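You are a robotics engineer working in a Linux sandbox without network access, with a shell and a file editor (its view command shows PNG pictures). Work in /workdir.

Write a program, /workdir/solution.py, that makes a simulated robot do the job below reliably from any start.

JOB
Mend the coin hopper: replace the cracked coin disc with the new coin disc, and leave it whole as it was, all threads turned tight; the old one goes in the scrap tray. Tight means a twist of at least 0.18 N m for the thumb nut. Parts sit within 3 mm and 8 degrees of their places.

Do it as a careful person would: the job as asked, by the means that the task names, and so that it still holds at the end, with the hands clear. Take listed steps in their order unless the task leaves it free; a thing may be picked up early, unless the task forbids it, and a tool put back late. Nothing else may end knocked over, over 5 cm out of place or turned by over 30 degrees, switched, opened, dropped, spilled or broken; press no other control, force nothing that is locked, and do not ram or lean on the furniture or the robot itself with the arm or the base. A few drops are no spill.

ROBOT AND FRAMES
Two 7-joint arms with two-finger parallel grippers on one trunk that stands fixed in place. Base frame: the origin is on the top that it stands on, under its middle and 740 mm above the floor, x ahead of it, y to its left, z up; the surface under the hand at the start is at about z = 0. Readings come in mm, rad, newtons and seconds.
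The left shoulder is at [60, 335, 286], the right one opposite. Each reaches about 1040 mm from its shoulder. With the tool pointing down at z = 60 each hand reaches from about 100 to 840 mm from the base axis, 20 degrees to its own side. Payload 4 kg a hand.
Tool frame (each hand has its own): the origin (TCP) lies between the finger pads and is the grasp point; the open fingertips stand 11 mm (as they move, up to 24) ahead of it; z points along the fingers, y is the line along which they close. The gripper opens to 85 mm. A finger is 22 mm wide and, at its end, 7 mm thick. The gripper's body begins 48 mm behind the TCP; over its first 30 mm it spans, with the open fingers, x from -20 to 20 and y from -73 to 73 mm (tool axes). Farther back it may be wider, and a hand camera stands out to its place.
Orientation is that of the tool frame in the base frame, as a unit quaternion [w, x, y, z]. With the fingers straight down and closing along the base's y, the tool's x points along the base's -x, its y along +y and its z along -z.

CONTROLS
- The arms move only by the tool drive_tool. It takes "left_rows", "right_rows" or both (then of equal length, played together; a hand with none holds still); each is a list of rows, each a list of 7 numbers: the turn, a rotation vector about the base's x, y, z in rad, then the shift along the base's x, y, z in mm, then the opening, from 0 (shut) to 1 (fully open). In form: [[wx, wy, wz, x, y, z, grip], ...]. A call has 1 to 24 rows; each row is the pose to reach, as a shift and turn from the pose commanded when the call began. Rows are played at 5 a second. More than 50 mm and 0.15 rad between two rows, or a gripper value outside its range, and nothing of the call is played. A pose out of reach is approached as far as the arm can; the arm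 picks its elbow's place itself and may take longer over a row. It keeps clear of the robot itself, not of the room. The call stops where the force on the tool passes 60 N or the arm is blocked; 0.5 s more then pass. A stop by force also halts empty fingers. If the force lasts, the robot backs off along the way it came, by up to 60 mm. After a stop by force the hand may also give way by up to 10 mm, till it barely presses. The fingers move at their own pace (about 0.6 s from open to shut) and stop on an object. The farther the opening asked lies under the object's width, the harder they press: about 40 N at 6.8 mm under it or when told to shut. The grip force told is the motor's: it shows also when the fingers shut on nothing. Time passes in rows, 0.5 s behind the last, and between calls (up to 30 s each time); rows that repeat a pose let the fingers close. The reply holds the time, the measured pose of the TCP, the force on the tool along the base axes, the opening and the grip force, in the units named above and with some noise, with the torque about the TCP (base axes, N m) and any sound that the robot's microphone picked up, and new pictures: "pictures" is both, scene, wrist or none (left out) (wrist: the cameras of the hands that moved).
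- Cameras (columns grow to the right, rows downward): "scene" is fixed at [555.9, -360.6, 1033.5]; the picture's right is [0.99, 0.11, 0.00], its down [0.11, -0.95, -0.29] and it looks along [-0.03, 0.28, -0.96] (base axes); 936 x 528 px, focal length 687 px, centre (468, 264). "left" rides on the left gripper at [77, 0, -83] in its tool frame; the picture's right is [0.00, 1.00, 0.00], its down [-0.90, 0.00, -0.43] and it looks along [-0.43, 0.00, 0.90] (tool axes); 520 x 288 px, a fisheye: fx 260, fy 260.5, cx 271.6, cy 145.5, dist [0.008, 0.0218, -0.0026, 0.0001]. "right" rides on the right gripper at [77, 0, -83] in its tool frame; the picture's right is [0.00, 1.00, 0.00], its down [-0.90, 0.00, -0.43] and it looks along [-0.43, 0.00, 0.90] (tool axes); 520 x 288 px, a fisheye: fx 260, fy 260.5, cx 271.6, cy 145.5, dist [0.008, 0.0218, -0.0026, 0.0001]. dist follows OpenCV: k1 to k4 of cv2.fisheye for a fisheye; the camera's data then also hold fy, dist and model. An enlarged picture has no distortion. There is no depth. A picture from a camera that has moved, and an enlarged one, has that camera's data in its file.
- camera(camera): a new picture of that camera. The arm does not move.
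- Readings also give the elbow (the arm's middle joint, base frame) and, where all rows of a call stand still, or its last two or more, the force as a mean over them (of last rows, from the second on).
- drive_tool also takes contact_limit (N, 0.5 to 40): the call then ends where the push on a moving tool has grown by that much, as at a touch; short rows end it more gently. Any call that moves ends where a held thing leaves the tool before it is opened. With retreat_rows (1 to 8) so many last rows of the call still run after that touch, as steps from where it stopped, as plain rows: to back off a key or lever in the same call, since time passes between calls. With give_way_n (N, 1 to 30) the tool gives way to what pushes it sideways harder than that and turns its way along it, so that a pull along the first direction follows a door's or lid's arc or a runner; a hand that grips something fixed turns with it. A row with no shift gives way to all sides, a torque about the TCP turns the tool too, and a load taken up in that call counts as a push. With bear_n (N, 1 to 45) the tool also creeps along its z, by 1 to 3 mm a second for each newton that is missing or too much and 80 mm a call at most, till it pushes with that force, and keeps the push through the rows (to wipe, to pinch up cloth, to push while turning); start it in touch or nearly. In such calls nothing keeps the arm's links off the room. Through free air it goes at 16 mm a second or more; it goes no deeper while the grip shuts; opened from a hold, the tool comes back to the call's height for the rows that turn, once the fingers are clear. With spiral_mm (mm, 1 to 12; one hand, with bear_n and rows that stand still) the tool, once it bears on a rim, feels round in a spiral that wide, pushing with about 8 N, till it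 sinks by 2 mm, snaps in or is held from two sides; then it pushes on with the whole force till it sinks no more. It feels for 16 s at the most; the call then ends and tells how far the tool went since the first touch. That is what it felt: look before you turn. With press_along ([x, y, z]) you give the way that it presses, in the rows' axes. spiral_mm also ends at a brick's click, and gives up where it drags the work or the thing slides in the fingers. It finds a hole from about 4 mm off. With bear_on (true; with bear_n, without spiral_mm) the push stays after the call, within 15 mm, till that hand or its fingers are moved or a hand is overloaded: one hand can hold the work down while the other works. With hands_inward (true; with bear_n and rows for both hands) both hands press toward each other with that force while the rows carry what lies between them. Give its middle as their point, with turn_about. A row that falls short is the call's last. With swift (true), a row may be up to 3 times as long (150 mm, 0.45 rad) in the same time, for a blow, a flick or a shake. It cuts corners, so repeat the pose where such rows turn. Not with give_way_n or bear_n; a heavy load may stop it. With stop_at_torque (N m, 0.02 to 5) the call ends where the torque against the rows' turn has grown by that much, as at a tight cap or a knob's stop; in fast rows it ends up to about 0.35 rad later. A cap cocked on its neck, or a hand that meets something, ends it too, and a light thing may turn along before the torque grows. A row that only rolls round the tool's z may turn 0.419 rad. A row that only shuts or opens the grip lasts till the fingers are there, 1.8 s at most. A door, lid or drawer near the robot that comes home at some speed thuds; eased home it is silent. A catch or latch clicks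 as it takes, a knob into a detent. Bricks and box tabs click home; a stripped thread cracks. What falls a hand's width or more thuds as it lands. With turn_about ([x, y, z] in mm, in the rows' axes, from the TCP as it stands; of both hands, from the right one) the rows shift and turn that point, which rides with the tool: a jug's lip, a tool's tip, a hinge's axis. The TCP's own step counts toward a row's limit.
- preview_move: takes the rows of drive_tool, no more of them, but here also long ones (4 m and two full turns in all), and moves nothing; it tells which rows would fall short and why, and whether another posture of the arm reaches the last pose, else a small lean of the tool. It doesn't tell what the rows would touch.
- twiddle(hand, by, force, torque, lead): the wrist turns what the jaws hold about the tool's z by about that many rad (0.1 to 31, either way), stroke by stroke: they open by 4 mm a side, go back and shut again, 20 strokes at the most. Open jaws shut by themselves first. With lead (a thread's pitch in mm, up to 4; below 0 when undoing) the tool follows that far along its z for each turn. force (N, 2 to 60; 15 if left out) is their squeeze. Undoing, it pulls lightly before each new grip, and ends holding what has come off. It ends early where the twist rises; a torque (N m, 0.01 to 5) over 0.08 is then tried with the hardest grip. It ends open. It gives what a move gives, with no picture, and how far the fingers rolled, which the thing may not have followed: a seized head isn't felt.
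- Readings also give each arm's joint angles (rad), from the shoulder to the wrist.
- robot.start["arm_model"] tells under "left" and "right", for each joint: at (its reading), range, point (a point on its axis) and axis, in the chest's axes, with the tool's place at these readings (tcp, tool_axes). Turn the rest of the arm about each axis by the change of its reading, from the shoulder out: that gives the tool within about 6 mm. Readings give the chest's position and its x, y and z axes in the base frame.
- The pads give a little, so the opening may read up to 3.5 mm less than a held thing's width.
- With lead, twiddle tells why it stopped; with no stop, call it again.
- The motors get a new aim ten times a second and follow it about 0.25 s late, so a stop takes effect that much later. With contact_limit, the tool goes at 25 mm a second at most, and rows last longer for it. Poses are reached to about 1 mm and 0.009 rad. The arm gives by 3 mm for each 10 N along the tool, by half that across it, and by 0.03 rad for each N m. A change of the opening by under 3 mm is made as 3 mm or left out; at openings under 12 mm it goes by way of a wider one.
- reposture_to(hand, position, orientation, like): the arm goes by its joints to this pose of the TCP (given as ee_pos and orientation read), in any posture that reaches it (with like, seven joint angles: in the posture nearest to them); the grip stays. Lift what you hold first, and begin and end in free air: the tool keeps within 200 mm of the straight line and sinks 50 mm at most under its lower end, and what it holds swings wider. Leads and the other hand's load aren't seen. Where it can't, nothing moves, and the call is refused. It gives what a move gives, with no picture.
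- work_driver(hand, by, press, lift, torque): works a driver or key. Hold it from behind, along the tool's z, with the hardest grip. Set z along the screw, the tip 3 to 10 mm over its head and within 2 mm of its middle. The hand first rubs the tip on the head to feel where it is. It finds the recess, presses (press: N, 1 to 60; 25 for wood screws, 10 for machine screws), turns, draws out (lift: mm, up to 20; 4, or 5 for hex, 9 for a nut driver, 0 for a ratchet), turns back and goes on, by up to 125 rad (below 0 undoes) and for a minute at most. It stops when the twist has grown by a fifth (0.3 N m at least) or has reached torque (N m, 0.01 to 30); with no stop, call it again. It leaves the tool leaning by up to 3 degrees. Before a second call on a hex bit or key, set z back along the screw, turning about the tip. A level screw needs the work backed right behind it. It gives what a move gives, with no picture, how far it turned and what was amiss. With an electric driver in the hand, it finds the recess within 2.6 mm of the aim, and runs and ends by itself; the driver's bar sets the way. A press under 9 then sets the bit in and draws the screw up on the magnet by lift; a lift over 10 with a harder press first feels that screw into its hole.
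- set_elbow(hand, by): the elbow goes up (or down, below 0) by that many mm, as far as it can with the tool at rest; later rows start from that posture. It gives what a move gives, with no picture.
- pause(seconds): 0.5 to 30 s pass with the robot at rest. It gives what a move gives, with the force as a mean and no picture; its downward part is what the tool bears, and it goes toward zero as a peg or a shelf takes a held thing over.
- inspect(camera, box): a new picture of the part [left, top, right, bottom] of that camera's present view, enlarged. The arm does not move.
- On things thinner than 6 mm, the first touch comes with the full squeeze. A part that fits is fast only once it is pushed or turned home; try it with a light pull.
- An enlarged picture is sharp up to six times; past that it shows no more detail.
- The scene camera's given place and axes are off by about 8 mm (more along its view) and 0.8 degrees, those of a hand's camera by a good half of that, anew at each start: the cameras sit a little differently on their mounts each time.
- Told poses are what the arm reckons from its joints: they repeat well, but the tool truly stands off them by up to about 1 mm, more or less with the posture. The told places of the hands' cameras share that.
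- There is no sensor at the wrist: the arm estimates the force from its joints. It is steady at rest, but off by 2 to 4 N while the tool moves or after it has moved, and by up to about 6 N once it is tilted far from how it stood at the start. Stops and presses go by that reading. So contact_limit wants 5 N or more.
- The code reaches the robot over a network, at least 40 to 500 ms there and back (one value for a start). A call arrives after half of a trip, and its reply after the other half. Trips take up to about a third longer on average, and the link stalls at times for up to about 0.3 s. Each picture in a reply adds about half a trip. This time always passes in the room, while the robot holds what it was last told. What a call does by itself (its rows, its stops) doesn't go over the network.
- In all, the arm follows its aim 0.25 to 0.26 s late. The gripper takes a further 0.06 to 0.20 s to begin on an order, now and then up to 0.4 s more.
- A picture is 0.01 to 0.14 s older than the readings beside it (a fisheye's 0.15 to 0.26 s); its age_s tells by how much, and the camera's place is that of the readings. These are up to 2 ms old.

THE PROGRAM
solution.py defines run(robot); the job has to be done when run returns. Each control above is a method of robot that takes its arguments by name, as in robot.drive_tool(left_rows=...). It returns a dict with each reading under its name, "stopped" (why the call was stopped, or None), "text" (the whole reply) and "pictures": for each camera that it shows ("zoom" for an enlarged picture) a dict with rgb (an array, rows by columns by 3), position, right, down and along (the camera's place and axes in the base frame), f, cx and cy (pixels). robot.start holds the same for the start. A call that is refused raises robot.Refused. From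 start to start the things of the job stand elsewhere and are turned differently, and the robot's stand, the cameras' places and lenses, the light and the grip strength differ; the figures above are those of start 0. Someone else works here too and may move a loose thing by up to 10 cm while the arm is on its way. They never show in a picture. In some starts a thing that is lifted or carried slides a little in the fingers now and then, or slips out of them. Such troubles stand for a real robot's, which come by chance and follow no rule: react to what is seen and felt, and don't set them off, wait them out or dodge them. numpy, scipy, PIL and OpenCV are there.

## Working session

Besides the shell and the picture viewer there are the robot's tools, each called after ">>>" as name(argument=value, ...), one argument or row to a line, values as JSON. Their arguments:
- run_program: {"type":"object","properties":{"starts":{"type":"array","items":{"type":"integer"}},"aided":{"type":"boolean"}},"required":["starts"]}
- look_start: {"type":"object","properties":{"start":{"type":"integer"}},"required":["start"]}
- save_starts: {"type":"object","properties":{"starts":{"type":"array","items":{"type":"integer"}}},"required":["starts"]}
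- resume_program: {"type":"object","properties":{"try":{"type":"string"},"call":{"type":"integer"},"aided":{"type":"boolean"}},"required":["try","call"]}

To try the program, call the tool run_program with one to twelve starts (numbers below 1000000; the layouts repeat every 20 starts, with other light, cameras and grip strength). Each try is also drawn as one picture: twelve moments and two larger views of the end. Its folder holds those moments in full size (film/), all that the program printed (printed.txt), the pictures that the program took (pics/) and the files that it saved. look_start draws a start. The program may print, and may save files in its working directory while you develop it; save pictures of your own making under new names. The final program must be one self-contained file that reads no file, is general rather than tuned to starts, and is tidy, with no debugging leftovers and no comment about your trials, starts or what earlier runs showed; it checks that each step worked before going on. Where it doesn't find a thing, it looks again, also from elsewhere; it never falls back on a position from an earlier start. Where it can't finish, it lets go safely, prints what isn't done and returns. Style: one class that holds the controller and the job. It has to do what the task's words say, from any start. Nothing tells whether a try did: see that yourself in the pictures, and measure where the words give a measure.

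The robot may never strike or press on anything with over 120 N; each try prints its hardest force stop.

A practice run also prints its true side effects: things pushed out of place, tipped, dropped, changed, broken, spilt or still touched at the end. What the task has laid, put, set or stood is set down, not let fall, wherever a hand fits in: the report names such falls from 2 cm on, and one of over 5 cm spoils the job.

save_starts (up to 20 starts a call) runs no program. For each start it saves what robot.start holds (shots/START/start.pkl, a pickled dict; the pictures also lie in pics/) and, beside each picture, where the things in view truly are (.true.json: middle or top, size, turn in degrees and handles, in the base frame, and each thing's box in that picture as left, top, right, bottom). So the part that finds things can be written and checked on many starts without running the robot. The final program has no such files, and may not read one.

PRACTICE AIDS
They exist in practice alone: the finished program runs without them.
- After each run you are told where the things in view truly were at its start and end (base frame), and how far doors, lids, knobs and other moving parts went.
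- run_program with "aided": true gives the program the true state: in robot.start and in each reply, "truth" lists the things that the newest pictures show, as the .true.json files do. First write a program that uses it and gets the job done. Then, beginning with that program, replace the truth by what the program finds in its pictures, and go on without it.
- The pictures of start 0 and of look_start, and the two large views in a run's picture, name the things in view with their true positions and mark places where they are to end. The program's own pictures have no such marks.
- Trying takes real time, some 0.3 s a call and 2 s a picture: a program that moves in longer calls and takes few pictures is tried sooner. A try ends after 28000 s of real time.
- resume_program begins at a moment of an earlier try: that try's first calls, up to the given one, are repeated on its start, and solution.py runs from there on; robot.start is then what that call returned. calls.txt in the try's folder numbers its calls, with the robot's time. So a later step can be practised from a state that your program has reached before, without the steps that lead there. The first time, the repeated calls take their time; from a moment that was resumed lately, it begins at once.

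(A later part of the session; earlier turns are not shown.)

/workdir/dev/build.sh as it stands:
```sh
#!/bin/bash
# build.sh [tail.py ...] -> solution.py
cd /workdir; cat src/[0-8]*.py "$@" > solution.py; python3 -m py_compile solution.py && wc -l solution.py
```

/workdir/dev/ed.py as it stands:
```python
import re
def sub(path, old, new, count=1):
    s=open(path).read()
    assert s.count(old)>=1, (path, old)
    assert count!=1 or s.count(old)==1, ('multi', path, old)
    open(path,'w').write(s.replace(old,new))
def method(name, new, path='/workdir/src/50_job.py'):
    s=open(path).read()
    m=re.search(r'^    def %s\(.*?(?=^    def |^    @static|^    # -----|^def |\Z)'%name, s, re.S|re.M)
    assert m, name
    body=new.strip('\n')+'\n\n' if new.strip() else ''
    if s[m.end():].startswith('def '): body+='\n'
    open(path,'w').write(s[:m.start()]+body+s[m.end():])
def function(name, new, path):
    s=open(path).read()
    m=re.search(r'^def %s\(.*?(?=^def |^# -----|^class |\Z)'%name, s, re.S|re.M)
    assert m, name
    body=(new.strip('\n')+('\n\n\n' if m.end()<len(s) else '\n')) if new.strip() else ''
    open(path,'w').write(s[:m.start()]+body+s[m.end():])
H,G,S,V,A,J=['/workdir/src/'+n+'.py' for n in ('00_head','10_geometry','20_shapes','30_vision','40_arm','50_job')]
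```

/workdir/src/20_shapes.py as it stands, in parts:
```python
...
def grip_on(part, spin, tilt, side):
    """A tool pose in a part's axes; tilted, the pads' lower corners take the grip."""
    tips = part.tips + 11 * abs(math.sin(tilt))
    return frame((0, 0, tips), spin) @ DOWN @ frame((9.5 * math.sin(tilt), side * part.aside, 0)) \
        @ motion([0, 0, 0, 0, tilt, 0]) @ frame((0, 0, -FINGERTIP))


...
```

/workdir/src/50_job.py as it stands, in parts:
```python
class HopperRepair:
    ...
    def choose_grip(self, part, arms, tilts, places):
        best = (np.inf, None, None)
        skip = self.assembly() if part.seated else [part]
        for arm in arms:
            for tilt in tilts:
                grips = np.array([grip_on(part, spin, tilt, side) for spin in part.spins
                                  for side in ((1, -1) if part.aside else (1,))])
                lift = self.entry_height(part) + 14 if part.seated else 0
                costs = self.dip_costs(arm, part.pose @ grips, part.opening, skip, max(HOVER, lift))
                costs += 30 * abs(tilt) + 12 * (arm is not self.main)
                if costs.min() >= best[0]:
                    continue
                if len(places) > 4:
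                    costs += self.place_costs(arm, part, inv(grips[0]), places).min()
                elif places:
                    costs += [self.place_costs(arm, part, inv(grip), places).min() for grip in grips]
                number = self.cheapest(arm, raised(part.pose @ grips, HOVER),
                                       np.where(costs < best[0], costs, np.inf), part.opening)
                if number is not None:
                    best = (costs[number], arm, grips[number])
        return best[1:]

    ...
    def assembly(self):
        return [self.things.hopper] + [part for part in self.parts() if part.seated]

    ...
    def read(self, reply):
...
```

```bash
cd /workdir && for r in 027_start69 030_start45 033_start101 033_start104 033_start107; do echo == $r; grep -B2 -A3 "find/spot\|take/find\|/find/" runs/$r/log.txt | cut -c1-170 | head -14; done
```

```text
== 027_start69
237 inspect {'camera': 'right', 'box': [223, 69, 323, 213]} measure/sight/zoom pic 39
   SIGHT stirrer share 0.02/0.97 cpu 0.5 NONE
238 camera {'camera': 'right'} take/find/picture pic 40
239 inspect {'camera': 'right', 'box': [105, 171, 173, 259]} spot/sight/zoom pic 41
   SIGHT stirrer share 0.16/0.54 cpu 0.9 NONE
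240 inspect {'camera': 'right', 'box': [261, 223, 324, 287]} spot/sight/zoom pic 42
--
241 inspect {'camera': 'right', 'box': [144, 179, 225, 266]} spot/sight/zoom pic 43
   SIGHT stirrer share 0.00/0.00 cpu 0.6 NONE
242 camera {'camera': 'scene'} take/find/picture pic 44
243 inspect {'camera': 'scene', 'box': [665, 117, 704, 164]} spot/sight/zoom pic 45
   SIGHT stirrer share 0.86/0.97 cpu 0.5 [ 351.1 -309.9   20.5] -171.2 lean 0.8 err [-5.  -3.8 20.5] yaw -0.2 tilt 0
244 556s r take/travel/follow 4  [ 361.7 -320.    72.3] r0.10 l0.00 sw-0.11 j0.2,0.4,0.3 e [-0.  -0.2  0.3] F [1.8, 1.2, 1.2] Tz 0.17 w 34.8 g 0.1 
== 030_start45
186 inspect {'camera': 'right', 'box': [193, 130, 339, 276]} measure/sight/zoom pic 34
   SIGHT cracked coin disc share 0.84/0.69 cpu 0.4 [ 710.9 -110.8    0. ] 117.3 lean 0.0 err [ 1.9 -0.8 -0.5] yaw -0.7 tilt 0
187 camera {'camera': 'right'} scrap_old_disc/find/picture pic 35
188 camera {'camera': 'scene'} scrap_old_disc/find/picture pic 36
189 inspect {'camera': 'scene', 'box': [533, 103, 634, 202]} spot/sight/zoom pic 37
   SIGHT scrap tray share 0.69/1.01 cpu 0.2 [827.8 146.3 -25. ] 16.1 lean 0.6 err [  4.8   8.5 -25.5] yaw 0.1 tilt 0
190 452s r travel/park/raise_elbow set_elbow {'by': 300} [ 709.8 -120.9   80.5] r1.21 l0.70 sw0.16 j-0.1,1.1,-0.2 e  F [0.1, -0.4, -0.2] Tz -0.15 w 36.0 g 0.1 
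== 033_start101
251 inspect {'camera': 'right', 'box': [96, 0, 303, 256]} measure/sight/zoom pic 44
   SIGHT bowl share 0.06/0.62 cpu 1.0 NONE
252 camera {'camera': 'right'} take/find/picture pic 45
253 inspect {'camera': 'right', 'box': [96, 0, 322, 201]} spot/sight/zoom pic 46
   SIGHT bowl share 0.31/0.61 cpu 1.9 NONE
254 inspect {'camera': 'right', 'box': [45, 0, 329, 160]} spot/sight/zoom pic 47
--
255 inspect {'camera': 'right', 'box': [58, 13, 323, 219]} spot/sight/zoom pic 48
   SIGHT bowl share 0.15/0.69 cpu 2.0 NONE
256 camera {'camera': 'scene'} take/find/picture pic 49
257 inspect {'camera': 'scene', 'box': [480, 426, 608, 527]} spot/sight/zoom pic 50
   SIGHT bowl share 0.27/0.74 cpu 1.6 NONE
258 inspect {'camera': 'scene', 'box': [503, 441, 604, 527]} spot/sight/zoom pic 51
--
== 033_start104
278 inspect {'camera': 'left', 'box': [224, 0, 448, 260]} measure/sight/zoom pic 46
   SIGHT bowl share 0.04/0.62 cpu 1.1 NONE
279 camera {'camera': 'left'} take/find/picture pic 47
280 inspect {'camera': 'left', 'box': [318, 0, 507, 243]} spot/sight/zoom pic 48
   SIGHT bowl share 0.83/0.77 cpu 2.1 [ 106.7 -158.9   -0.1] -77.5 lean 0.1 
281 538s l travel/take_route/follow 4  [ 153.8 -148.6   96.2] r0.03 l0.00 sw-0.09 j1.3,0.7,-0.1 e [-0.5 -0.2 -3.8] F [-0.3, 0.6, -0.7] Tz -0.13 w 22.0 g 0.0 
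== 033_start107
306 inspect {'camera': 'left', 'box': [172, 52, 353, 220]} measure/sight/zoom pic 39
   SIGHT new coin disc share 0.08/0.83 cpu 0.6 NONE
307 camera {'camera': 'right'} take/find/picture pic 40
308 inspect {'camera': 'right', 'box': [338, 206, 383, 244]} spot/sight/zoom pic 41
   SIGHT new coin disc share 0.00/0.00 cpu 0.6 NONE
309 inspect {'camera': 'right', 'box': [338, 192, 385, 232]} spot/sight/zoom pic 42
--
310 inspect {'camera': 'right', 'box': [418, 222, 455, 255]} spot/sight/zoom pic 43
   SIGHT new coin disc share 0.10/0.93 cpu 1.1 NONE
311 camera {'camera': 'scene'} take/find/picture pic 44
312 inspect {'camera': 'scene', 'box': [480, 180, 546, 226]} spot/sight/zoom pic 45
   SIGHT new coin disc share 0.19/0.93 cpu 0.5 NONE
313 inspect {'camera': 'scene', 'box': [359, 220, 429, 271]} spot/sight/zoom pic 46
--
```

```bash
cd /workdir && python3 - <<'E'
exec(open('/workdir/dev/ed.py').read())
sub(J,'''        skip = self.assembly() if part.seated else [part]
        for arm in arms:
            for tilt in tilts:
                grips = np.array([grip_on(part, spin, tilt, side) for spin in part.spins
''','''        skip = self.assembly() if part.seated else [part]
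        spins = part.spins
        if len(spins) == 2 and len(tilts) > 1:
            spins = np.add.outer(spins, (0, -0.5, 0.5)).ravel()
        for arm in arms:
            for tilt in tilts:
                grips = np.array([grip_on(part, spin, tilt, side) for spin in spins
''')
E
timeout 500 python3 dev/mock.py 46 -m -v 2>&1 | cut -c1-200 | tail -12; bash dev/build.sh dev/tail.py
```

```text
   fit the new coin disc 1.2 33 59
      moved stirrer [308. -86.]
      down right stirrer [278. -66.] 0
   fit the stirrer 1.1 30 50
   fit the spindle cap 0.3 21 34
      moved bowl [493. -65.]
   fit the bowl 1.5 18 35
      moved first thumb nut [383. -19.]
      down right first thumb nut [254. -42.] 22
   fit the first thumb nut 3.6 122 220
   fit the second thumb nut 0.8 63 127
   clear the hands 0.1 1 2
1712 solution.py
```

>>> run_program(
  starts=[102,107,113,115,133,127,167,146,153,155,119,129],
)

```text
start 102: the program ran to its end; ended at 840 s after 378 calls; force stops 0; side effects: none; picture: runs/035_start102/film.png
truly, at the start (base frame, mm): coin disc middle [562.0, -153.0, 10.0], turned 57.0 degrees; stirrer middle [400.0, -20.0, 72.0], turned 0.0 degrees; hopper bowl middle [400.0, -20.0, 81.0], turned 0.0 degrees; spindle cap middle [400.0, -20.0, 89.0], turned 0.0 degrees; thumb nut middle [312.0, -20.0, 67.0], turned 0.0 degrees; thumb nut middle [488.0, -20.0, 67.0], turned 0.0 degrees; cracked coin disc middle [400.0, -20.0, 56.0], turned 0.0 degrees; scrap top [779.0, 41.0, 4.0], turned 25.0 degrees; coin hopper leaflet middle [418.0, 174.0, 133.0], turned -4.0 degrees
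truly, at the end (base frame, mm): coin disc middle [400.0, -20.0, 56.0], turned 90.0 degrees; stirrer middle [400.0, -20.0, 72.0], turned 0.0 degrees; hopper bowl middle [400.0, -20.0, 81.0], turned 0.0 degrees; spindle cap middle [400.0, -20.0, 89.0], turned 1.0 degrees; thumb nut middle [312.0, -20.0, 67.0], turned -175.0 degrees; thumb nut middle [488.0, -20.0, 67.0], turned 25.0 degrees; cracked coin disc middle [773.0, 37.0, 14.0], turned 24.0 degrees; scrap top [779.0, 41.0, 4.0], turned 25.0 degrees; coin hopper leaflet middle [418.0, 174.0, 133.0], turned -4.0 degrees
The hopper is mended.
t 840 calls 378 pics 55 cpu 57 main right

start 107: the program ran to its end; ended at 965 s after 543 calls; force stops 0; side effects: none; picture: runs/035_start107/film.png
truly, at the start (base frame, mm): coin disc middle [154.0, -219.0, 10.0], turned 38.0 degrees; stirrer middle [180.0, 0.0, 72.0], turned -90.0 degrees; hopper bowl middle [180.0, 0.0, 81.0], turned -90.0 degrees; spindle cap middle [180.0, 0.0, 89.0], turned -90.0 degrees; thumb nut middle [180.0, 88.0, 67.0], turned -90.0 degrees; thumb nut middle [180.0, -88.0, 67.0], turned -90.0 degrees; cracked coin disc middle [180.0, 0.0, 56.0], turned -90.0 degrees; scrap top [338.0, -316.0, 4.0], turned -88.0 degrees; coin hopper leaflet middle [484.0, -10.0, 133.0], turned -89.0 degrees; scrap tray middle [338.0, -316.0, 18.0], turned -88.0 degrees
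truly, at the end (base frame, mm): coin disc middle [180.0, 0.0, 56.0], turned 0.0 degrees; stirrer middle [180.0, 0.0, 72.0], turned -91.0 degrees; hopper bowl middle [179.0, 0.0, 81.0], turned -90.0 degrees; spindle cap middle [180.0, 0.0, 89.0], turned -89.0 degrees; thumb nut middle [180.0, 88.0, 67.0], turned -6.0 degrees; thumb nut middle [180.0, -88.0, 67.0], turned -55.0 degrees; cracked coin disc middle [338.0, -309.0, 14.0], turned -98.0 degrees; scrap top [338.0, -316.0, 4.0], turned -88.0 degrees; coin hopper leaflet middle [484.0, -10.0, 133.0], turned -89.0 degrees; scrap tray middle [338.0, -316.0, 18.0], turned -88.0 degrees
The hopper is mended.
t 965 calls 543 pics 52 cpu 56 main left

start 113: the program ran to its end; ended at 1005 s after 573 calls; force stops 0; side effects: none; picture: runs/035_start113/film.png
truly, at the start (base frame, mm): coin disc middle [211.0, -268.0, 10.0], turned 58.0 degrees; stirrer middle [180.0, 0.0, 72.0], turned -90.0 degrees; hopper bowl middle [180.0, 0.0, 81.0], turned -90.0 degrees; spindle cap middle [180.0, 0.0, 89.0], turned -90.0 degrees; thumb nut middle [180.0, 88.0, 67.0], turned -90.0 degrees; thumb nut middle [180.0, -88.0, 67.0], turned -90.0 degrees; cracked coin disc middle [180.0, 0.0, 56.0], turned -90.0 degrees; scrap top [19.0, -157.0, 4.0], turned 71.0 degrees; coin hopper leaflet middle [468.0, 68.0, 133.0], turned -82.0 degrees
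truly, at the end (base frame, mm): coin disc middle [180.0, 0.0, 56.0], turned 90.0 degrees; stirrer middle [180.0, 0.0, 72.0], turned -90.0 degrees; hopper bowl middle [179.0, 0.0, 81.0], turned -90.0 degrees; spindle cap middle [180.0, 0.0, 89.0], turned -90.0 degrees; thumb nut middle [180.0, 88.0, 67.0], turned -29.0 degrees; thumb nut middle [180.0, -88.0, 67.0], turned -24.0 degrees; cracked coin disc middle [13.0, -157.0, 14.0], turned -39.0 degrees; scrap top [19.0, -157.0, 4.0], turned 71.0 degrees; scrap tray middle [19.0, -157.0, 18.0], turned 71.0 degrees; coin hopper leaflet middle [468.0, 68.0, 133.0], turned -82.0 degrees
The hopper is mended.
t 1006 calls 573 pics 55 cpu 64 main left

start 115: the program ran to its end; ended at 800 s after 369 calls; force stops 0; side effects: none; picture: runs/035_start115/film.png
truly, at the start (base frame, mm): coin disc middle [156.0, 46.0, 10.0], turned 170.0 degrees; stirrer middle [339.0, 156.0, 72.0], turned -135.0 degrees; hopper bowl middle [339.0, 156.0, 81.0], turned -135.0 degrees; spindle cap middle [339.0, 156.0, 89.0], turned -135.0 degrees; thumb nut middle [402.0, 218.0, 67.0], turned -135.0 degrees; thumb nut middle [277.0, 93.0, 67.0], turned -135.0 degrees; cracked coin disc middle [339.0, 156.0, 56.0], turned -135.0 degrees; scrap top [79.0, -120.0, 4.0], turned -150.0 degrees; coin hopper leaflet middle [503.0, 10.0, 133.0], turned -142.0 degrees
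truly, at the end (base frame, mm): coin disc middle [340.0, 155.0, 56.0], turned -135.0 degrees; stirrer middle [339.0, 156.0, 72.0], turned -135.0 degrees; hopper bowl middle [340.0, 156.0, 81.0], turned -135.0 degrees; spindle cap middle [339.0, 156.0, 89.0], turned -136.0 degrees; thumb nut middle [402.0, 218.0, 67.0], turned -67.0 degrees; thumb nut middle [277.0, 93.0, 67.0], turned 103.0 degrees; cracked coin disc middle [80.0, -132.0, 14.0], turned -117.0 degrees; scrap top [78.0, -121.0, 4.0], turned -150.0 degrees; coin hopper leaflet middle [503.0, 10.0, 133.0], turned -142.0 degrees
Trouble: the first thumb nut slipped out of the fingers.
Trouble: the cracked coin disc slipped out of the fingers.
The hopper is mended.
t 799 calls 369 pics 51 cpu 53 main left

start 133: the program ran to its end; ended at 1112 s after 539 calls; force stops 0; side effects: none; picture: runs/035_start133/film.png
truly, at the start (base frame, mm): coin disc middle [211.0, -268.0, 10.0], turned 58.0 degrees; stirrer middle [180.0, 0.0, 72.0], turned -90.0 degrees; hopper bowl middle [180.0, 0.0, 81.0], turned -90.0 degrees; spindle cap middle [180.0, 0.0, 89.0], turned -90.0 degrees; thumb nut middle [180.0, 88.0, 67.0], turned -90.0 degrees; thumb nut middle [180.0, -88.0, 67.0], turned -90.0 degrees; cracked coin disc middle [180.0, 0.0, 56.0], turned -90.0 degrees; scrap top [19.0, -157.0, 4.0], turned 71.0 degrees; coin hopper leaflet middle [468.0, 68.0, 133.0], turned -82.0 degrees
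truly, at the end (base frame, mm): coin disc middle [180.0, -1.0, 56.0], turned 90.0 degrees; stirrer middle [180.0, 0.0, 72.0], turned -90.0 degrees; hopper bowl middle [180.0, 0.0, 81.0], turned -90.0 degrees; spindle cap middle [180.0, 0.0, 89.0], turned -90.0 degrees; thumb nut middle [180.0, 88.0, 67.0], turned -77.0 degrees; thumb nut middle [180.0, -88.0, 67.0], turned -38.0 degrees; cracked coin disc middle [26.0, -159.0, 14.0], turned -39.0 degrees; scrap top [19.0, -157.0, 4.0], turned 71.0 degrees; scrap tray middle [19.0, -157.0, 18.0], turned 71.0 degrees; coin hopper leaflet middle [468.0, 68.0, 133.0], turned -82.0 degrees
The hopper is mended.
t 1112 calls 539 pics 52 cpu 59 main left

start 127: the program ran to its end; ended at 1056 s after 532 calls; force stops 0; side effects: none; picture: runs/035_start127/film.png
truly, at the start (base frame, mm): coin disc middle [154.0, -219.0, 10.0], turned 38.0 degrees; stirrer middle [180.0, 0.0, 72.0], turned -90.0 degrees; hopper bowl middle [180.0, 0.0, 81.0], turned -90.0 degrees; spindle cap middle [180.0, 0.0, 89.0], turned -90.0 degrees; thumb nut middle [180.0, 88.0, 67.0], turned -90.0 degrees; thumb nut middle [180.0, -88.0, 67.0], turned -90.0 degrees; cracked coin disc middle [180.0, 0.0, 56.0], turned -90.0 degrees; scrap top [338.0, -316.0, 4.0], turned -88.0 degrees; coin hopper leaflet middle [484.0, -10.0, 133.0], turned -89.0 degrees; scrap tray middle [338.0, -316.0, 18.0], turned -88.0 degrees
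truly, at the end (base frame, mm): coin disc middle [180.0, 0.0, 56.0], turned 0.0 degrees; stirrer middle [180.0, 0.0, 72.0], turned -90.0 degrees; hopper bowl middle [180.0, 1.0, 81.0], turned -90.0 degrees; spindle cap middle [180.0, 0.0, 89.0], turned -89.0 degrees; thumb nut middle [180.0, 88.0, 67.0], turned 4.0 degrees; thumb nut middle [180.0, -88.0, 67.0], turned -59.0 degrees; cracked coin disc middle [338.0, -308.0, 14.0], turned -98.0 degrees; scrap top [338.0, -316.0, 4.0], turned -88.0 degrees; coin hopper leaflet middle [484.0, -10.0, 133.0], turned -89.0 degrees; scrap tray middle [338.0, -316.0, 18.0], turned -88.0 degrees
The hopper is mended.
t 1056 calls 532 pics 52 cpu 53 main left

start 167: the program ran to its end; ended at 938 s after 539 calls; force stops 0; side effects: none; picture: runs/035_start167/film.png
truly, at the start (base frame, mm): coin disc middle [154.0, -219.0, 10.0], turned 38.0 degrees; stirrer middle [180.0, 0.0, 72.0], turned -90.0 degrees; hopper bowl middle [180.0, 0.0, 81.0], turned -90.0 degrees; spindle cap middle [180.0, 0.0, 89.0], turned -90.0 degrees; thumb nut middle [180.0, 88.0, 67.0], turned -90.0 degrees; thumb nut middle [180.0, -88.0, 67.0], turned -90.0 degrees; cracked coin disc middle [180.0, 0.0, 56.0], turned -90.0 degrees; scrap top [338.0, -316.0, 4.0], turned -88.0 degrees; coin hopper leaflet middle [484.0, -10.0, 133.0], turned -89.0 degrees; scrap tray middle [338.0, -316.0, 18.0], turned -88.0 degrees
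truly, at the end (base frame, mm): coin disc middle [180.0, 0.0, 56.0], turned 0.0 degrees; stirrer middle [180.0, 0.0, 72.0], turned -90.0 degrees; hopper bowl middle [180.0, 0.0, 81.0], turned -90.0 degrees; spindle cap middle [180.0, 0.0, 89.0], turned -90.0 degrees; thumb nut middle [180.0, 88.0, 67.0], turned -27.0 degrees; thumb nut middle [180.0, -88.0, 67.0], turned -62.0 degrees; cracked coin disc middle [338.0, -317.0, 14.0], turned -78.0 degrees; scrap top [338.0, -316.0, 4.0], turned -88.0 degrees; coin hopper leaflet middle [484.0, -10.0, 133.0], turned -89.0 degrees; scrap tray middle [338.0, -316.0, 18.0], turned -88.0 degrees
The hopper is mended.
t 938 calls 539 pics 52 cpu 52 main left

start 146: the program ran to its end; ended at 925 s after 511 calls; force stops 0; side effects: none; picture: runs/035_start146/film.png
truly, at the start (base frame, mm): coin disc middle [214.0, -79.0, 10.0], turned 80.0 degrees; stirrer middle [230.0, 150.0, 72.0], turned -90.0 degrees; hopper bowl middle [230.0, 150.0, 81.0], turned -90.0 degrees; spindle cap middle [230.0, 150.0, 89.0], turned -90.0 degrees; thumb nut middle [230.0, 238.0, 67.0], turned -90.0 degrees; thumb nut middle [230.0, 62.0, 67.0], turned -90.0 degrees; cracked coin disc middle [230.0, 150.0, 56.0], turned -90.0 degrees; scrap top [335.0, -233.0, 4.0], turned -107.0 degrees; coin hopper leaflet middle [417.0, 228.0, 133.0], turned -86.0 degrees; scrap tray middle [335.0, -233.0, 18.0], turned -107.0 degrees
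truly, at the end (base frame, mm): coin disc middle [230.0, 150.0, 56.0], turned 90.0 degrees; stirrer middle [230.0, 150.0, 72.0], turned -90.0 degrees; hopper bowl middle [231.0, 151.0, 81.0], turned -90.0 degrees; spindle cap middle [230.0, 150.0, 89.0], turned -90.0 degrees; thumb nut middle [230.0, 238.0, 67.0], turned 31.0 degrees; thumb nut middle [230.0, 62.0, 67.0], turned -73.0 degrees; cracked coin disc middle [336.0, -232.0, 14.0], turned -137.0 degrees; scrap top [335.0, -233.0, 4.0], turned -107.0 degrees; coin hopper leaflet middle [417.0, 228.0, 133.0], turned -86.0 degrees
The hopper is mended.
t 925 calls 511 pics 52 cpu 54 main right

start 153: the program ran to its end; ended at 937 s after 519 calls; force stops 0; side effects: none; picture: runs/035_start153/film.png
truly, at the start (base frame, mm): coin disc middle [211.0, -268.0, 10.0], turned 58.0 degrees; stirrer middle [180.0, 0.0, 72.0], turned -90.0 degrees; hopper bowl middle [180.0, 0.0, 81.0], turned -90.0 degrees; spindle cap middle [180.0, 0.0, 89.0], turned -90.0 degrees; thumb nut middle [180.0, 88.0, 67.0], turned -90.0 degrees; thumb nut middle [180.0, -88.0, 67.0], turned -90.0 degrees; cracked coin disc middle [180.0, 0.0, 56.0], turned -90.0 degrees; scrap top [19.0, -157.0, 4.0], turned 71.0 degrees; coin hopper leaflet middle [468.0, 68.0, 133.0], turned -82.0 degrees
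truly, at the end (base frame, mm): coin disc middle [180.0, 0.0, 56.0], turned 90.0 degrees; stirrer middle [180.0, 0.0, 72.0], turned -90.0 degrees; hopper bowl middle [181.0, 0.0, 81.0], turned -90.0 degrees; spindle cap middle [180.0, 0.0, 89.0], turned -90.0 degrees; thumb nut middle [180.0, 88.0, 67.0], turned -2.0 degrees; thumb nut middle [180.0, -88.0, 67.0], turned -25.0 degrees; cracked coin disc middle [24.0, -159.0, 14.0], turned -39.0 degrees; scrap top [19.0, -157.0, 4.0], turned 71.0 degrees; scrap tray middle [19.0, -157.0, 18.0], turned 71.0 degrees; coin hopper leaflet middle [468.0, 68.0, 133.0], turned -82.0 degrees
The hopper is mended.
t 937 calls 519 pics 52 cpu 59 main left

start 155: the program ran to its end; ended at 956 s after 406 calls; force stops 0; side effects: none; picture: runs/035_start155/film.png
truly, at the start (base frame, mm): coin disc middle [156.0, 46.0, 10.0], turned 170.0 degrees; stirrer middle [339.0, 156.0, 72.0], turned -135.0 degrees; hopper bowl middle [339.0, 156.0, 81.0], turned -135.0 degrees; spindle cap middle [339.0, 156.0, 89.0], turned -135.0 degrees; thumb nut middle [402.0, 218.0, 67.0], turned -135.0 degrees; thumb nut middle [277.0, 93.0, 67.0], turned -135.0 degrees; cracked coin disc middle [339.0, 156.0, 56.0], turned -135.0 degrees; scrap top [79.0, -120.0, 4.0], turned -150.0 degrees; coin hopper leaflet middle [503.0, 10.0, 133.0], turned -142.0 degrees; scrap tray middle [79.0, -120.0, 18.0], turned -150.0 degrees
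truly, at the end (base frame, mm): coin disc middle [340.0, 156.0, 56.0], turned -135.0 degrees; stirrer middle [340.0, 156.0, 72.0], turned -135.0 degrees; hopper bowl middle [339.0, 155.0, 81.0], turned -135.0 degrees; spindle cap middle [339.0, 156.0, 89.0], turned -136.0 degrees; thumb nut middle [402.0, 218.0, 67.0], turned 80.0 degrees; thumb nut middle [277.0, 93.0, 67.0], turned -155.0 degrees; cracked coin disc middle [72.0, -124.0, 14.0], turned -130.0 degrees; scrap top [79.0, -120.0, 4.0], turned -150.0 degrees; coin hopper leaflet middle [503.0, 10.0, 133.0], turned -142.0 degrees
The hopper is mended.
t 956 calls 406 pics 52 cpu 52 main left

start 119: the program ran to its end; ended at 929 s after 529 calls; force stops 0; side effects: none; picture: runs/035_start119/film.png
truly, at the start (base frame, mm): coin disc middle [110.0, 24.0, 10.0], turned -173.0 degrees; stirrer middle [230.0, 150.0, 72.0], turned -90.0 degrees; hopper bowl middle [230.0, 150.0, 81.0], turned -90.0 degrees; spindle cap middle [230.0, 150.0, 89.0], turned -90.0 degrees; thumb nut middle [230.0, 238.0, 67.0], turned -90.0 degrees; thumb nut middle [230.0, 62.0, 67.0], turned -90.0 degrees; cracked coin disc middle [230.0, 150.0, 56.0], turned -90.0 degrees; scrap top [224.0, -189.0, 4.0], turned -111.0 degrees; coin hopper leaflet middle [563.0, 190.0, 133.0], turned -89.0 degrees; scrap tray middle [224.0, -189.0, 18.0], turned -111.0 degrees
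truly, at the end (base frame, mm): coin disc middle [230.0, 150.0, 56.0], turned 90.0 degrees; stirrer middle [230.0, 150.0, 72.0], turned -90.0 degrees; hopper bowl middle [230.0, 150.0, 81.0], turned -90.0 degrees; spindle cap middle [230.0, 150.0, 89.0], turned -91.0 degrees; thumb nut middle [230.0, 238.0, 67.0], turned -114.0 degrees; thumb nut middle [230.0, 62.0, 67.0], turned -37.0 degrees; cracked coin disc middle [214.0, -193.0, 14.0], turned -141.0 degrees; scrap top [224.0, -189.0, 4.0], turned -111.0 degrees; coin hopper leaflet middle [563.0, 190.0, 133.0], turned -89.0 degrees
The hopper is mended.
t 929 calls 529 pics 55 cpu 58 main right

start 129: the program ran to its end; ended at 954 s after 430 calls; force stops 0; side effects: none; picture: runs/035_start129/film.png
truly, at the start (base frame, mm): coin disc middle [125.0, 88.0, 10.0], turned -28.0 degrees; stirrer middle [280.0, 200.0, 72.0], turned -90.0 degrees; hopper bowl middle [280.0, 200.0, 81.0], turned -90.0 degrees; spindle cap middle [280.0, 200.0, 89.0], turned -90.0 degrees; thumb nut middle [280.0, 288.0, 67.0], turned -90.0 degrees; thumb nut middle [280.0, 112.0, 67.0], turned -90.0 degrees; cracked coin disc middle [280.0, 200.0, 56.0], turned -90.0 degrees; scrap top [295.0, -188.0, 4.0], turned -112.0 degrees; coin hopper leaflet middle [488.0, 287.0, 133.0], turned -92.0 degrees; scrap tray middle [295.0, -188.0, 18.0], turned -112.0 degrees
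truly, at the end (base frame, mm): coin disc middle [280.0, 200.0, 56.0], turned 0.0 degrees; stirrer middle [280.0, 200.0, 72.0], turned -89.0 degrees; hopper bowl middle [280.0, 200.0, 81.0], turned -90.0 degrees; spindle cap middle [280.0, 200.0, 89.0], turned -89.0 degrees; thumb nut middle [280.0, 288.0, 67.0], turned 167.0 degrees; thumb nut middle [280.0, 112.0, 67.0], turned 35.0 degrees; cracked coin disc middle [296.0, -188.0, 14.0], turned -122.0 degrees; scrap top [295.0, -188.0, 4.0], turned -112.0 degrees; coin hopper leaflet middle [488.0, 287.0, 133.0], turned -92.0 degrees
The hopper is mended.
t 954 calls 430 pics 52 cpu 52 main right
```

```bash
cd /workdir && cp -r src src_bak_035 && for d in runs/035_*; do echo $d $(grep -c "TWIST True" $d/log.txt) $(grep -c "TWIST False" $d/log.txt) spiral $(grep -c spiral_mm $d/log.txt) repost $(grep -c reposture $d/log.txt) find $(grep -c "find/picture" $d/log.txt) holds $(grep -c "HOLD" $d/log.txt); done; grep -B8 -A14 ">>> Trouble" runs/035_start115/log.txt | cut -c1-190
```

```text
runs/035_start102 4 0 spiral 2 repost 0 find 1 holds 16
runs/035_start107 4 0 spiral 2 repost 0 find 0 holds 16
runs/035_start113 4 0 spiral 0 repost 1 find 1 holds 16
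runs/035_start115 4 0 spiral 0 repost 0 find 2 holds 14
runs/035_start119 4 0 spiral 0 repost 0 find 0 holds 17
runs/035_start127 4 0 spiral 2 repost 1 find 0 holds 16
runs/035_start129 4 0 spiral 1 repost 0 find 0 holds 16
runs/035_start133 4 0 spiral 1 repost 1 find 0 holds 16
runs/035_start146 4 0 spiral 1 repost 0 find 0 holds 16
runs/035_start153 4 0 spiral 0 repost 0 find 0 holds 16
runs/035_start155 4 0 spiral 0 repost 0 find 0 holds 16
runs/035_start167 4 0 spiral 0 repost 1 find 0 holds 16
49 165s l take_off/unscrew/stroke 10  [278.   93.4  92.7] r1.59 l0.00 sw0.93 j1.7,0.8,1.4 e [ 0.3 -0.1  0.2] F [1.7, 3.3, 1.1] Tz -0.07 w 27.3 g 44.8 
50 166s l unscrew/holds_fast/slide 3 {'contact_limit': 9} [277.4  92.3  98.2] r1.59 l0.01 sw0.92 j1.7,0.8,1.5 e [-0.3 -1.2 -0.3] F [-0.1, -0.7, 0.3] Tz -0.05 w 27.3 g 44.4 
51 167s l take_off/unscrew/slide 1  [277.   93.4 112.5] r1.59 l0.01 sw0.92 j1.8,0.8,1.5 e [-0.7 -0.1 -0. ] F [0.5, 0.2, -0.5] Tz -0.14 w 27.3 g 44.8 
52 169s l travel/take_route/follow 3  [277.2  93.3 200.2] r1.58 l0.01 sw0.91 j1.9,0.7,1.7 e [ 0.2 -0.1  0.2] F [0.4, -0.3, -2.1] Tz -0.13 w 27.3 g 44.9 
53 172s l take_route/follow/raise_elbow set_elbow {'by': 300} [276.2  92.9 200.2] r1.58 l0.01 sw0.09 j1.2,0.2,0.5 e  F [-0.2, -0.2, -0.9] Tz -0.05 w 27.3 g 45.4 
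54 174s l travel/take_route/follow 6  [245.6  18.5 199. ] r1.09 l0.01 sw0.08 j1.3,0.3,0.3 e [-0.6 -0.2 -1. ] F [0.1, 0.1, -1.0] Tz -0.01 w 27.3 g 44.7 
55 176s l travel/take_route/follow 6  [ 239.8 -182.8  199.4] r0.60 l0.01 sw0.05 j1.3,0.6,0.1 e [ 0.5  1.4 -0.6] F [1.0, 0.4, 1.1] Tz -0.06 w 0.0 g 35.8 STOP stopped in row 6 (left hand): the
   HEARD 'thud'
>>> Trouble: the first thumb nut slipped out of the fingers.
56 177s l _run_code/recover/set_jaws 1  [ 239.4 -182.6  199.5] r0.60 l0.00 sw0.05 j1.3,0.6,0.1 e [-0.4  0.2  0.1] F [1.0, 0.6, 1.7] Tz -0.09 w 34.8 g 0.0 
57 camera {'camera': 'left'} recover/find/picture pic 13
58 inspect {'camera': 'left', 'box': [211, 92, 259, 138]} spot/sight/zoom pic 14
   SIGHT first thumb nut share 0.99/1.00 cpu 0.2 [ 249.6 -137.9   -1.6] -36.6 lean 0.1 
>>> Done: take off the first thumb nut.
59 179s l travel/take_route/follow 2  [ 239.1 -182.6  250. ] r0.60 l0.00 sw0.05 j1.3,0.6,0.1 e [-0.3  0.   0. ] F [0.9, 0.6, -0.3] Tz -0.2 w 34.8 g 0.1 
60 182s l travel/take_route/follow 8  [332.5  63.6 249.9] r0.30 l0.00 sw0.04 j0.9,0.2,0.2 e [ 0.1 -0.  -0.1] F [1.2, -0.8, 1.0] Tz -0.14 w 34.8 g 0.0 
61 184s l travel/take_route/follow 5  [402.6 216.9 249.6] r0.00 l0.01 sw0.08 j0.6,0.2,0.4 e [ 0.8 -1.1 -0.4] F [0.5, 0.7, -0.5] Tz -0.11 w 34.8 g 0.0 
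62 186s l travel/take_route/follow 5  [401.6 217.9 137.3] r0.00 l0.00 sw0.12 j0.6,0.4,0.3 e [-0.2 -0.1  0.5] F [-0.3, 0.2, -0.6] Tz 0.06 w 34.8 g 0.0 
63 inspect {'camera': 'left', 'box': [235, 119, 306, 183]} measure/sight/zoom pic 15
   SIGHT second thumb nut share 0.99/1.00 cpu 0.2 [401.7 218.4  56.9] -134.8 lean 0.0 
64 188s l reach_for_nut/descend/slide 2  [402.1 217.8 119.4] r-0.00 l0.00 sw0.12 j0.6,0.4,0.3 e [ 0.4 -0.6 -0.4] F [-0.2, 0.5, 0.4] Tz 0.1 w 34.8 g 0.1 
65 190s l descend/lower/slide 7 {'contact_limit': 8} [401.7 218.7  92.3] r-0.00 l0.00 sw0.12 j0.5,0.5,0.3 e [-0.   0.3  0.5] F [-0.8, 1.2, 1.1] Tz 0.03 w 34.8 g 0.1 
66 192s l take_off/unscrew/swing_back 7  [402.2 218.2  92. ] r-1.60 l0.01 sw-0.48 j-0.3,0.6,-0.8 e [ 0.5 -0.2  0.2] F [-0.2, -0.3, 0.5] Tz 0.0 w 34.8 g 0.1 
--
161 378s l take/lift_off/slide 5  [342.5 154.1  96.5] r0.05 l0.21 sw-0.07 j0.5,0.5,-0.1 e [ 0.1 -0.1 -0.3] F [0.6, -0.5, -2.5] Tz -0.27 w 24.4 g 44.5 
162 379s l take/lift_off/slide 3  [342.8 154.6 138.4] r0.05 l0.21 sw-0.07 j0.5,0.4,-0.1 e [ 0.4  0.4 -0.4] F [0.1, -0.5, -0.5] Tz -0.28 w 24.4 g 44.1 
163 inspect {'camera': 'left', 'box': [174, 84, 368, 239]} lift_off/check_hold/zoom pic 31
   HOLD cracked coin disc share 0.90/0.62 [ 3.6  0.  32.7] lean 0.1 
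164 380s l travel/take_route/follow 1  [342.6 154.2 164.6] r0.05 l0.21 sw-0.07 j0.5,0.4,-0.1 e [-0.2 -0.4 -0.4] F [0.3, -1.0, -1.9] Tz -0.14 w 24.4 g 44.8 
165 383s l travel/take_route/follow 7  [234.5 -37.7 164.8] r0.66 l0.21 sw-0.13 j0.9,0.5,-0.2 e [-0.8  0.1 -0.2] F [-0.1, -0.2, -0.1] Tz -0.11 w 24.1 g 44.9 
166 384s l travel/take_route/follow 5  [  77.6 -131.9  164.8] r1.11 l0.21 sw-0.16 j1.3,0.6,-0.2 e [ 0.3 -0.7 -0.2] F [1.5, -0.2, -0.5] Tz -0.15 w 24.1 g 44.7 
167 386s l travel/take_route/follow 4  [  77.5 -130.3   81.7] r1.10 l0.21 sw-0.17 j1.3,0.7,-0.2 e [ 0.2  0.9 -0. ] F [1.7, 0.1, -0.3] Tz -0.13 w 0.0 g 35.9 STOP stopped in row 4 (left hand):
>>> Trouble: the cracked coin disc slipped out of the fingers.
168 387s l _run_code/recover/set_jaws 1  [  77.6 -130.4   81.8] r1.10 l0.21 sw-0.17 j1.3,0.7,-0.2 e [ 0.1 -0.1  0.1] F [1.6, 0.2, -0.2] Tz -0.13 w 34.8 g 0.1 
169 389s l _run_code/recover/slide 5  [  77.4 -130.4  142. ] r1.10 l0.21 sw-0.16 j1.3,0.6,-0.2 e [-0.2  0.   0.2] F [1.6, -0.3, -0.6] Tz -0.29 w 34.8 g 0.1 
170 camera {'camera': 'left'} recover/find/picture pic 32
171 inspect {'camera': 'left', 'box': [206, 11, 339, 134]} spot/sight/zoom pic 33
   SIGHT cracked coin disc share 0.92/0.96 cpu 1.2 [  80.3 -131.9    3.4] -116.6 lean 0.1 
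>>> Done: lay the cracked disc in the scrap tray.
172 394s l travel/take_route/follow 8  [156.8  43.5  76.1] r0.82 l0.00 sw-0.07 j1.1,0.4,-0.1 e [0.1 0.  0.1] F [1.3, -1.0, -0.4] Tz -0.18 w 34.8 g 0.1 
173 inspect {'camera': 'left', 'box': [183, 52, 361, 218]} measure/sight/zoom pic 34
   SIGHT new coin disc share 0.81/0.87 cpu 0.7 [156.8  46.2  -0. ] -9.7 lean 0.0 
174 396s l take/descend/slide 2  [156.6  46.3  59.1] r0.82 l0.00 sw-0.06 j1.2,0.5,-0.1 e [-0.2  0.1  0.1] F [1.2, 0.6, 1.5] Tz -0.05 w 34.8 g 0.0 
175 398s l descend/lower/slide 8 {'contact_limit': 8} [156.7  46.5  31.3] r0.82 l0.00 sw-0.06 j1.2,0.6,-0.1 e [-0.1  0.3  0.3] F [0.1, 0.0, 0.4] Tz 0.0 w 34.8 g 0.0 
176 399s l fetch/take/set_jaws 1  [156.9  46.5  31.3] r0.82 l0.00 sw-0.06 j1.2,0.6,-0.1 e [0.1 0.3 0.3] F [0.3, 0.3, 0.5] Tz 0.0 w 24.4 g 44.8 
177 400s l fetch/take/slide 2  [157.2  46.3  56. ] r0.81 l0.00 sw-0.06 j1.2,0.5,-0.1 e [0.4 0.1 0. ] F [-0.6, 1.1, -0.7] Tz -0.24 w 24.4 g 44.8 
178 402s l travel/take_route/follow 2  [156.6  46.1 140.4] r0.82 l0.00 sw-0.06 j1.1,0.2,-0.2 e [-0.6 -0.2  0.4] F [0.5, 0.7, -1.8] Tz -0.24 w 24.4 g 45.0 
```

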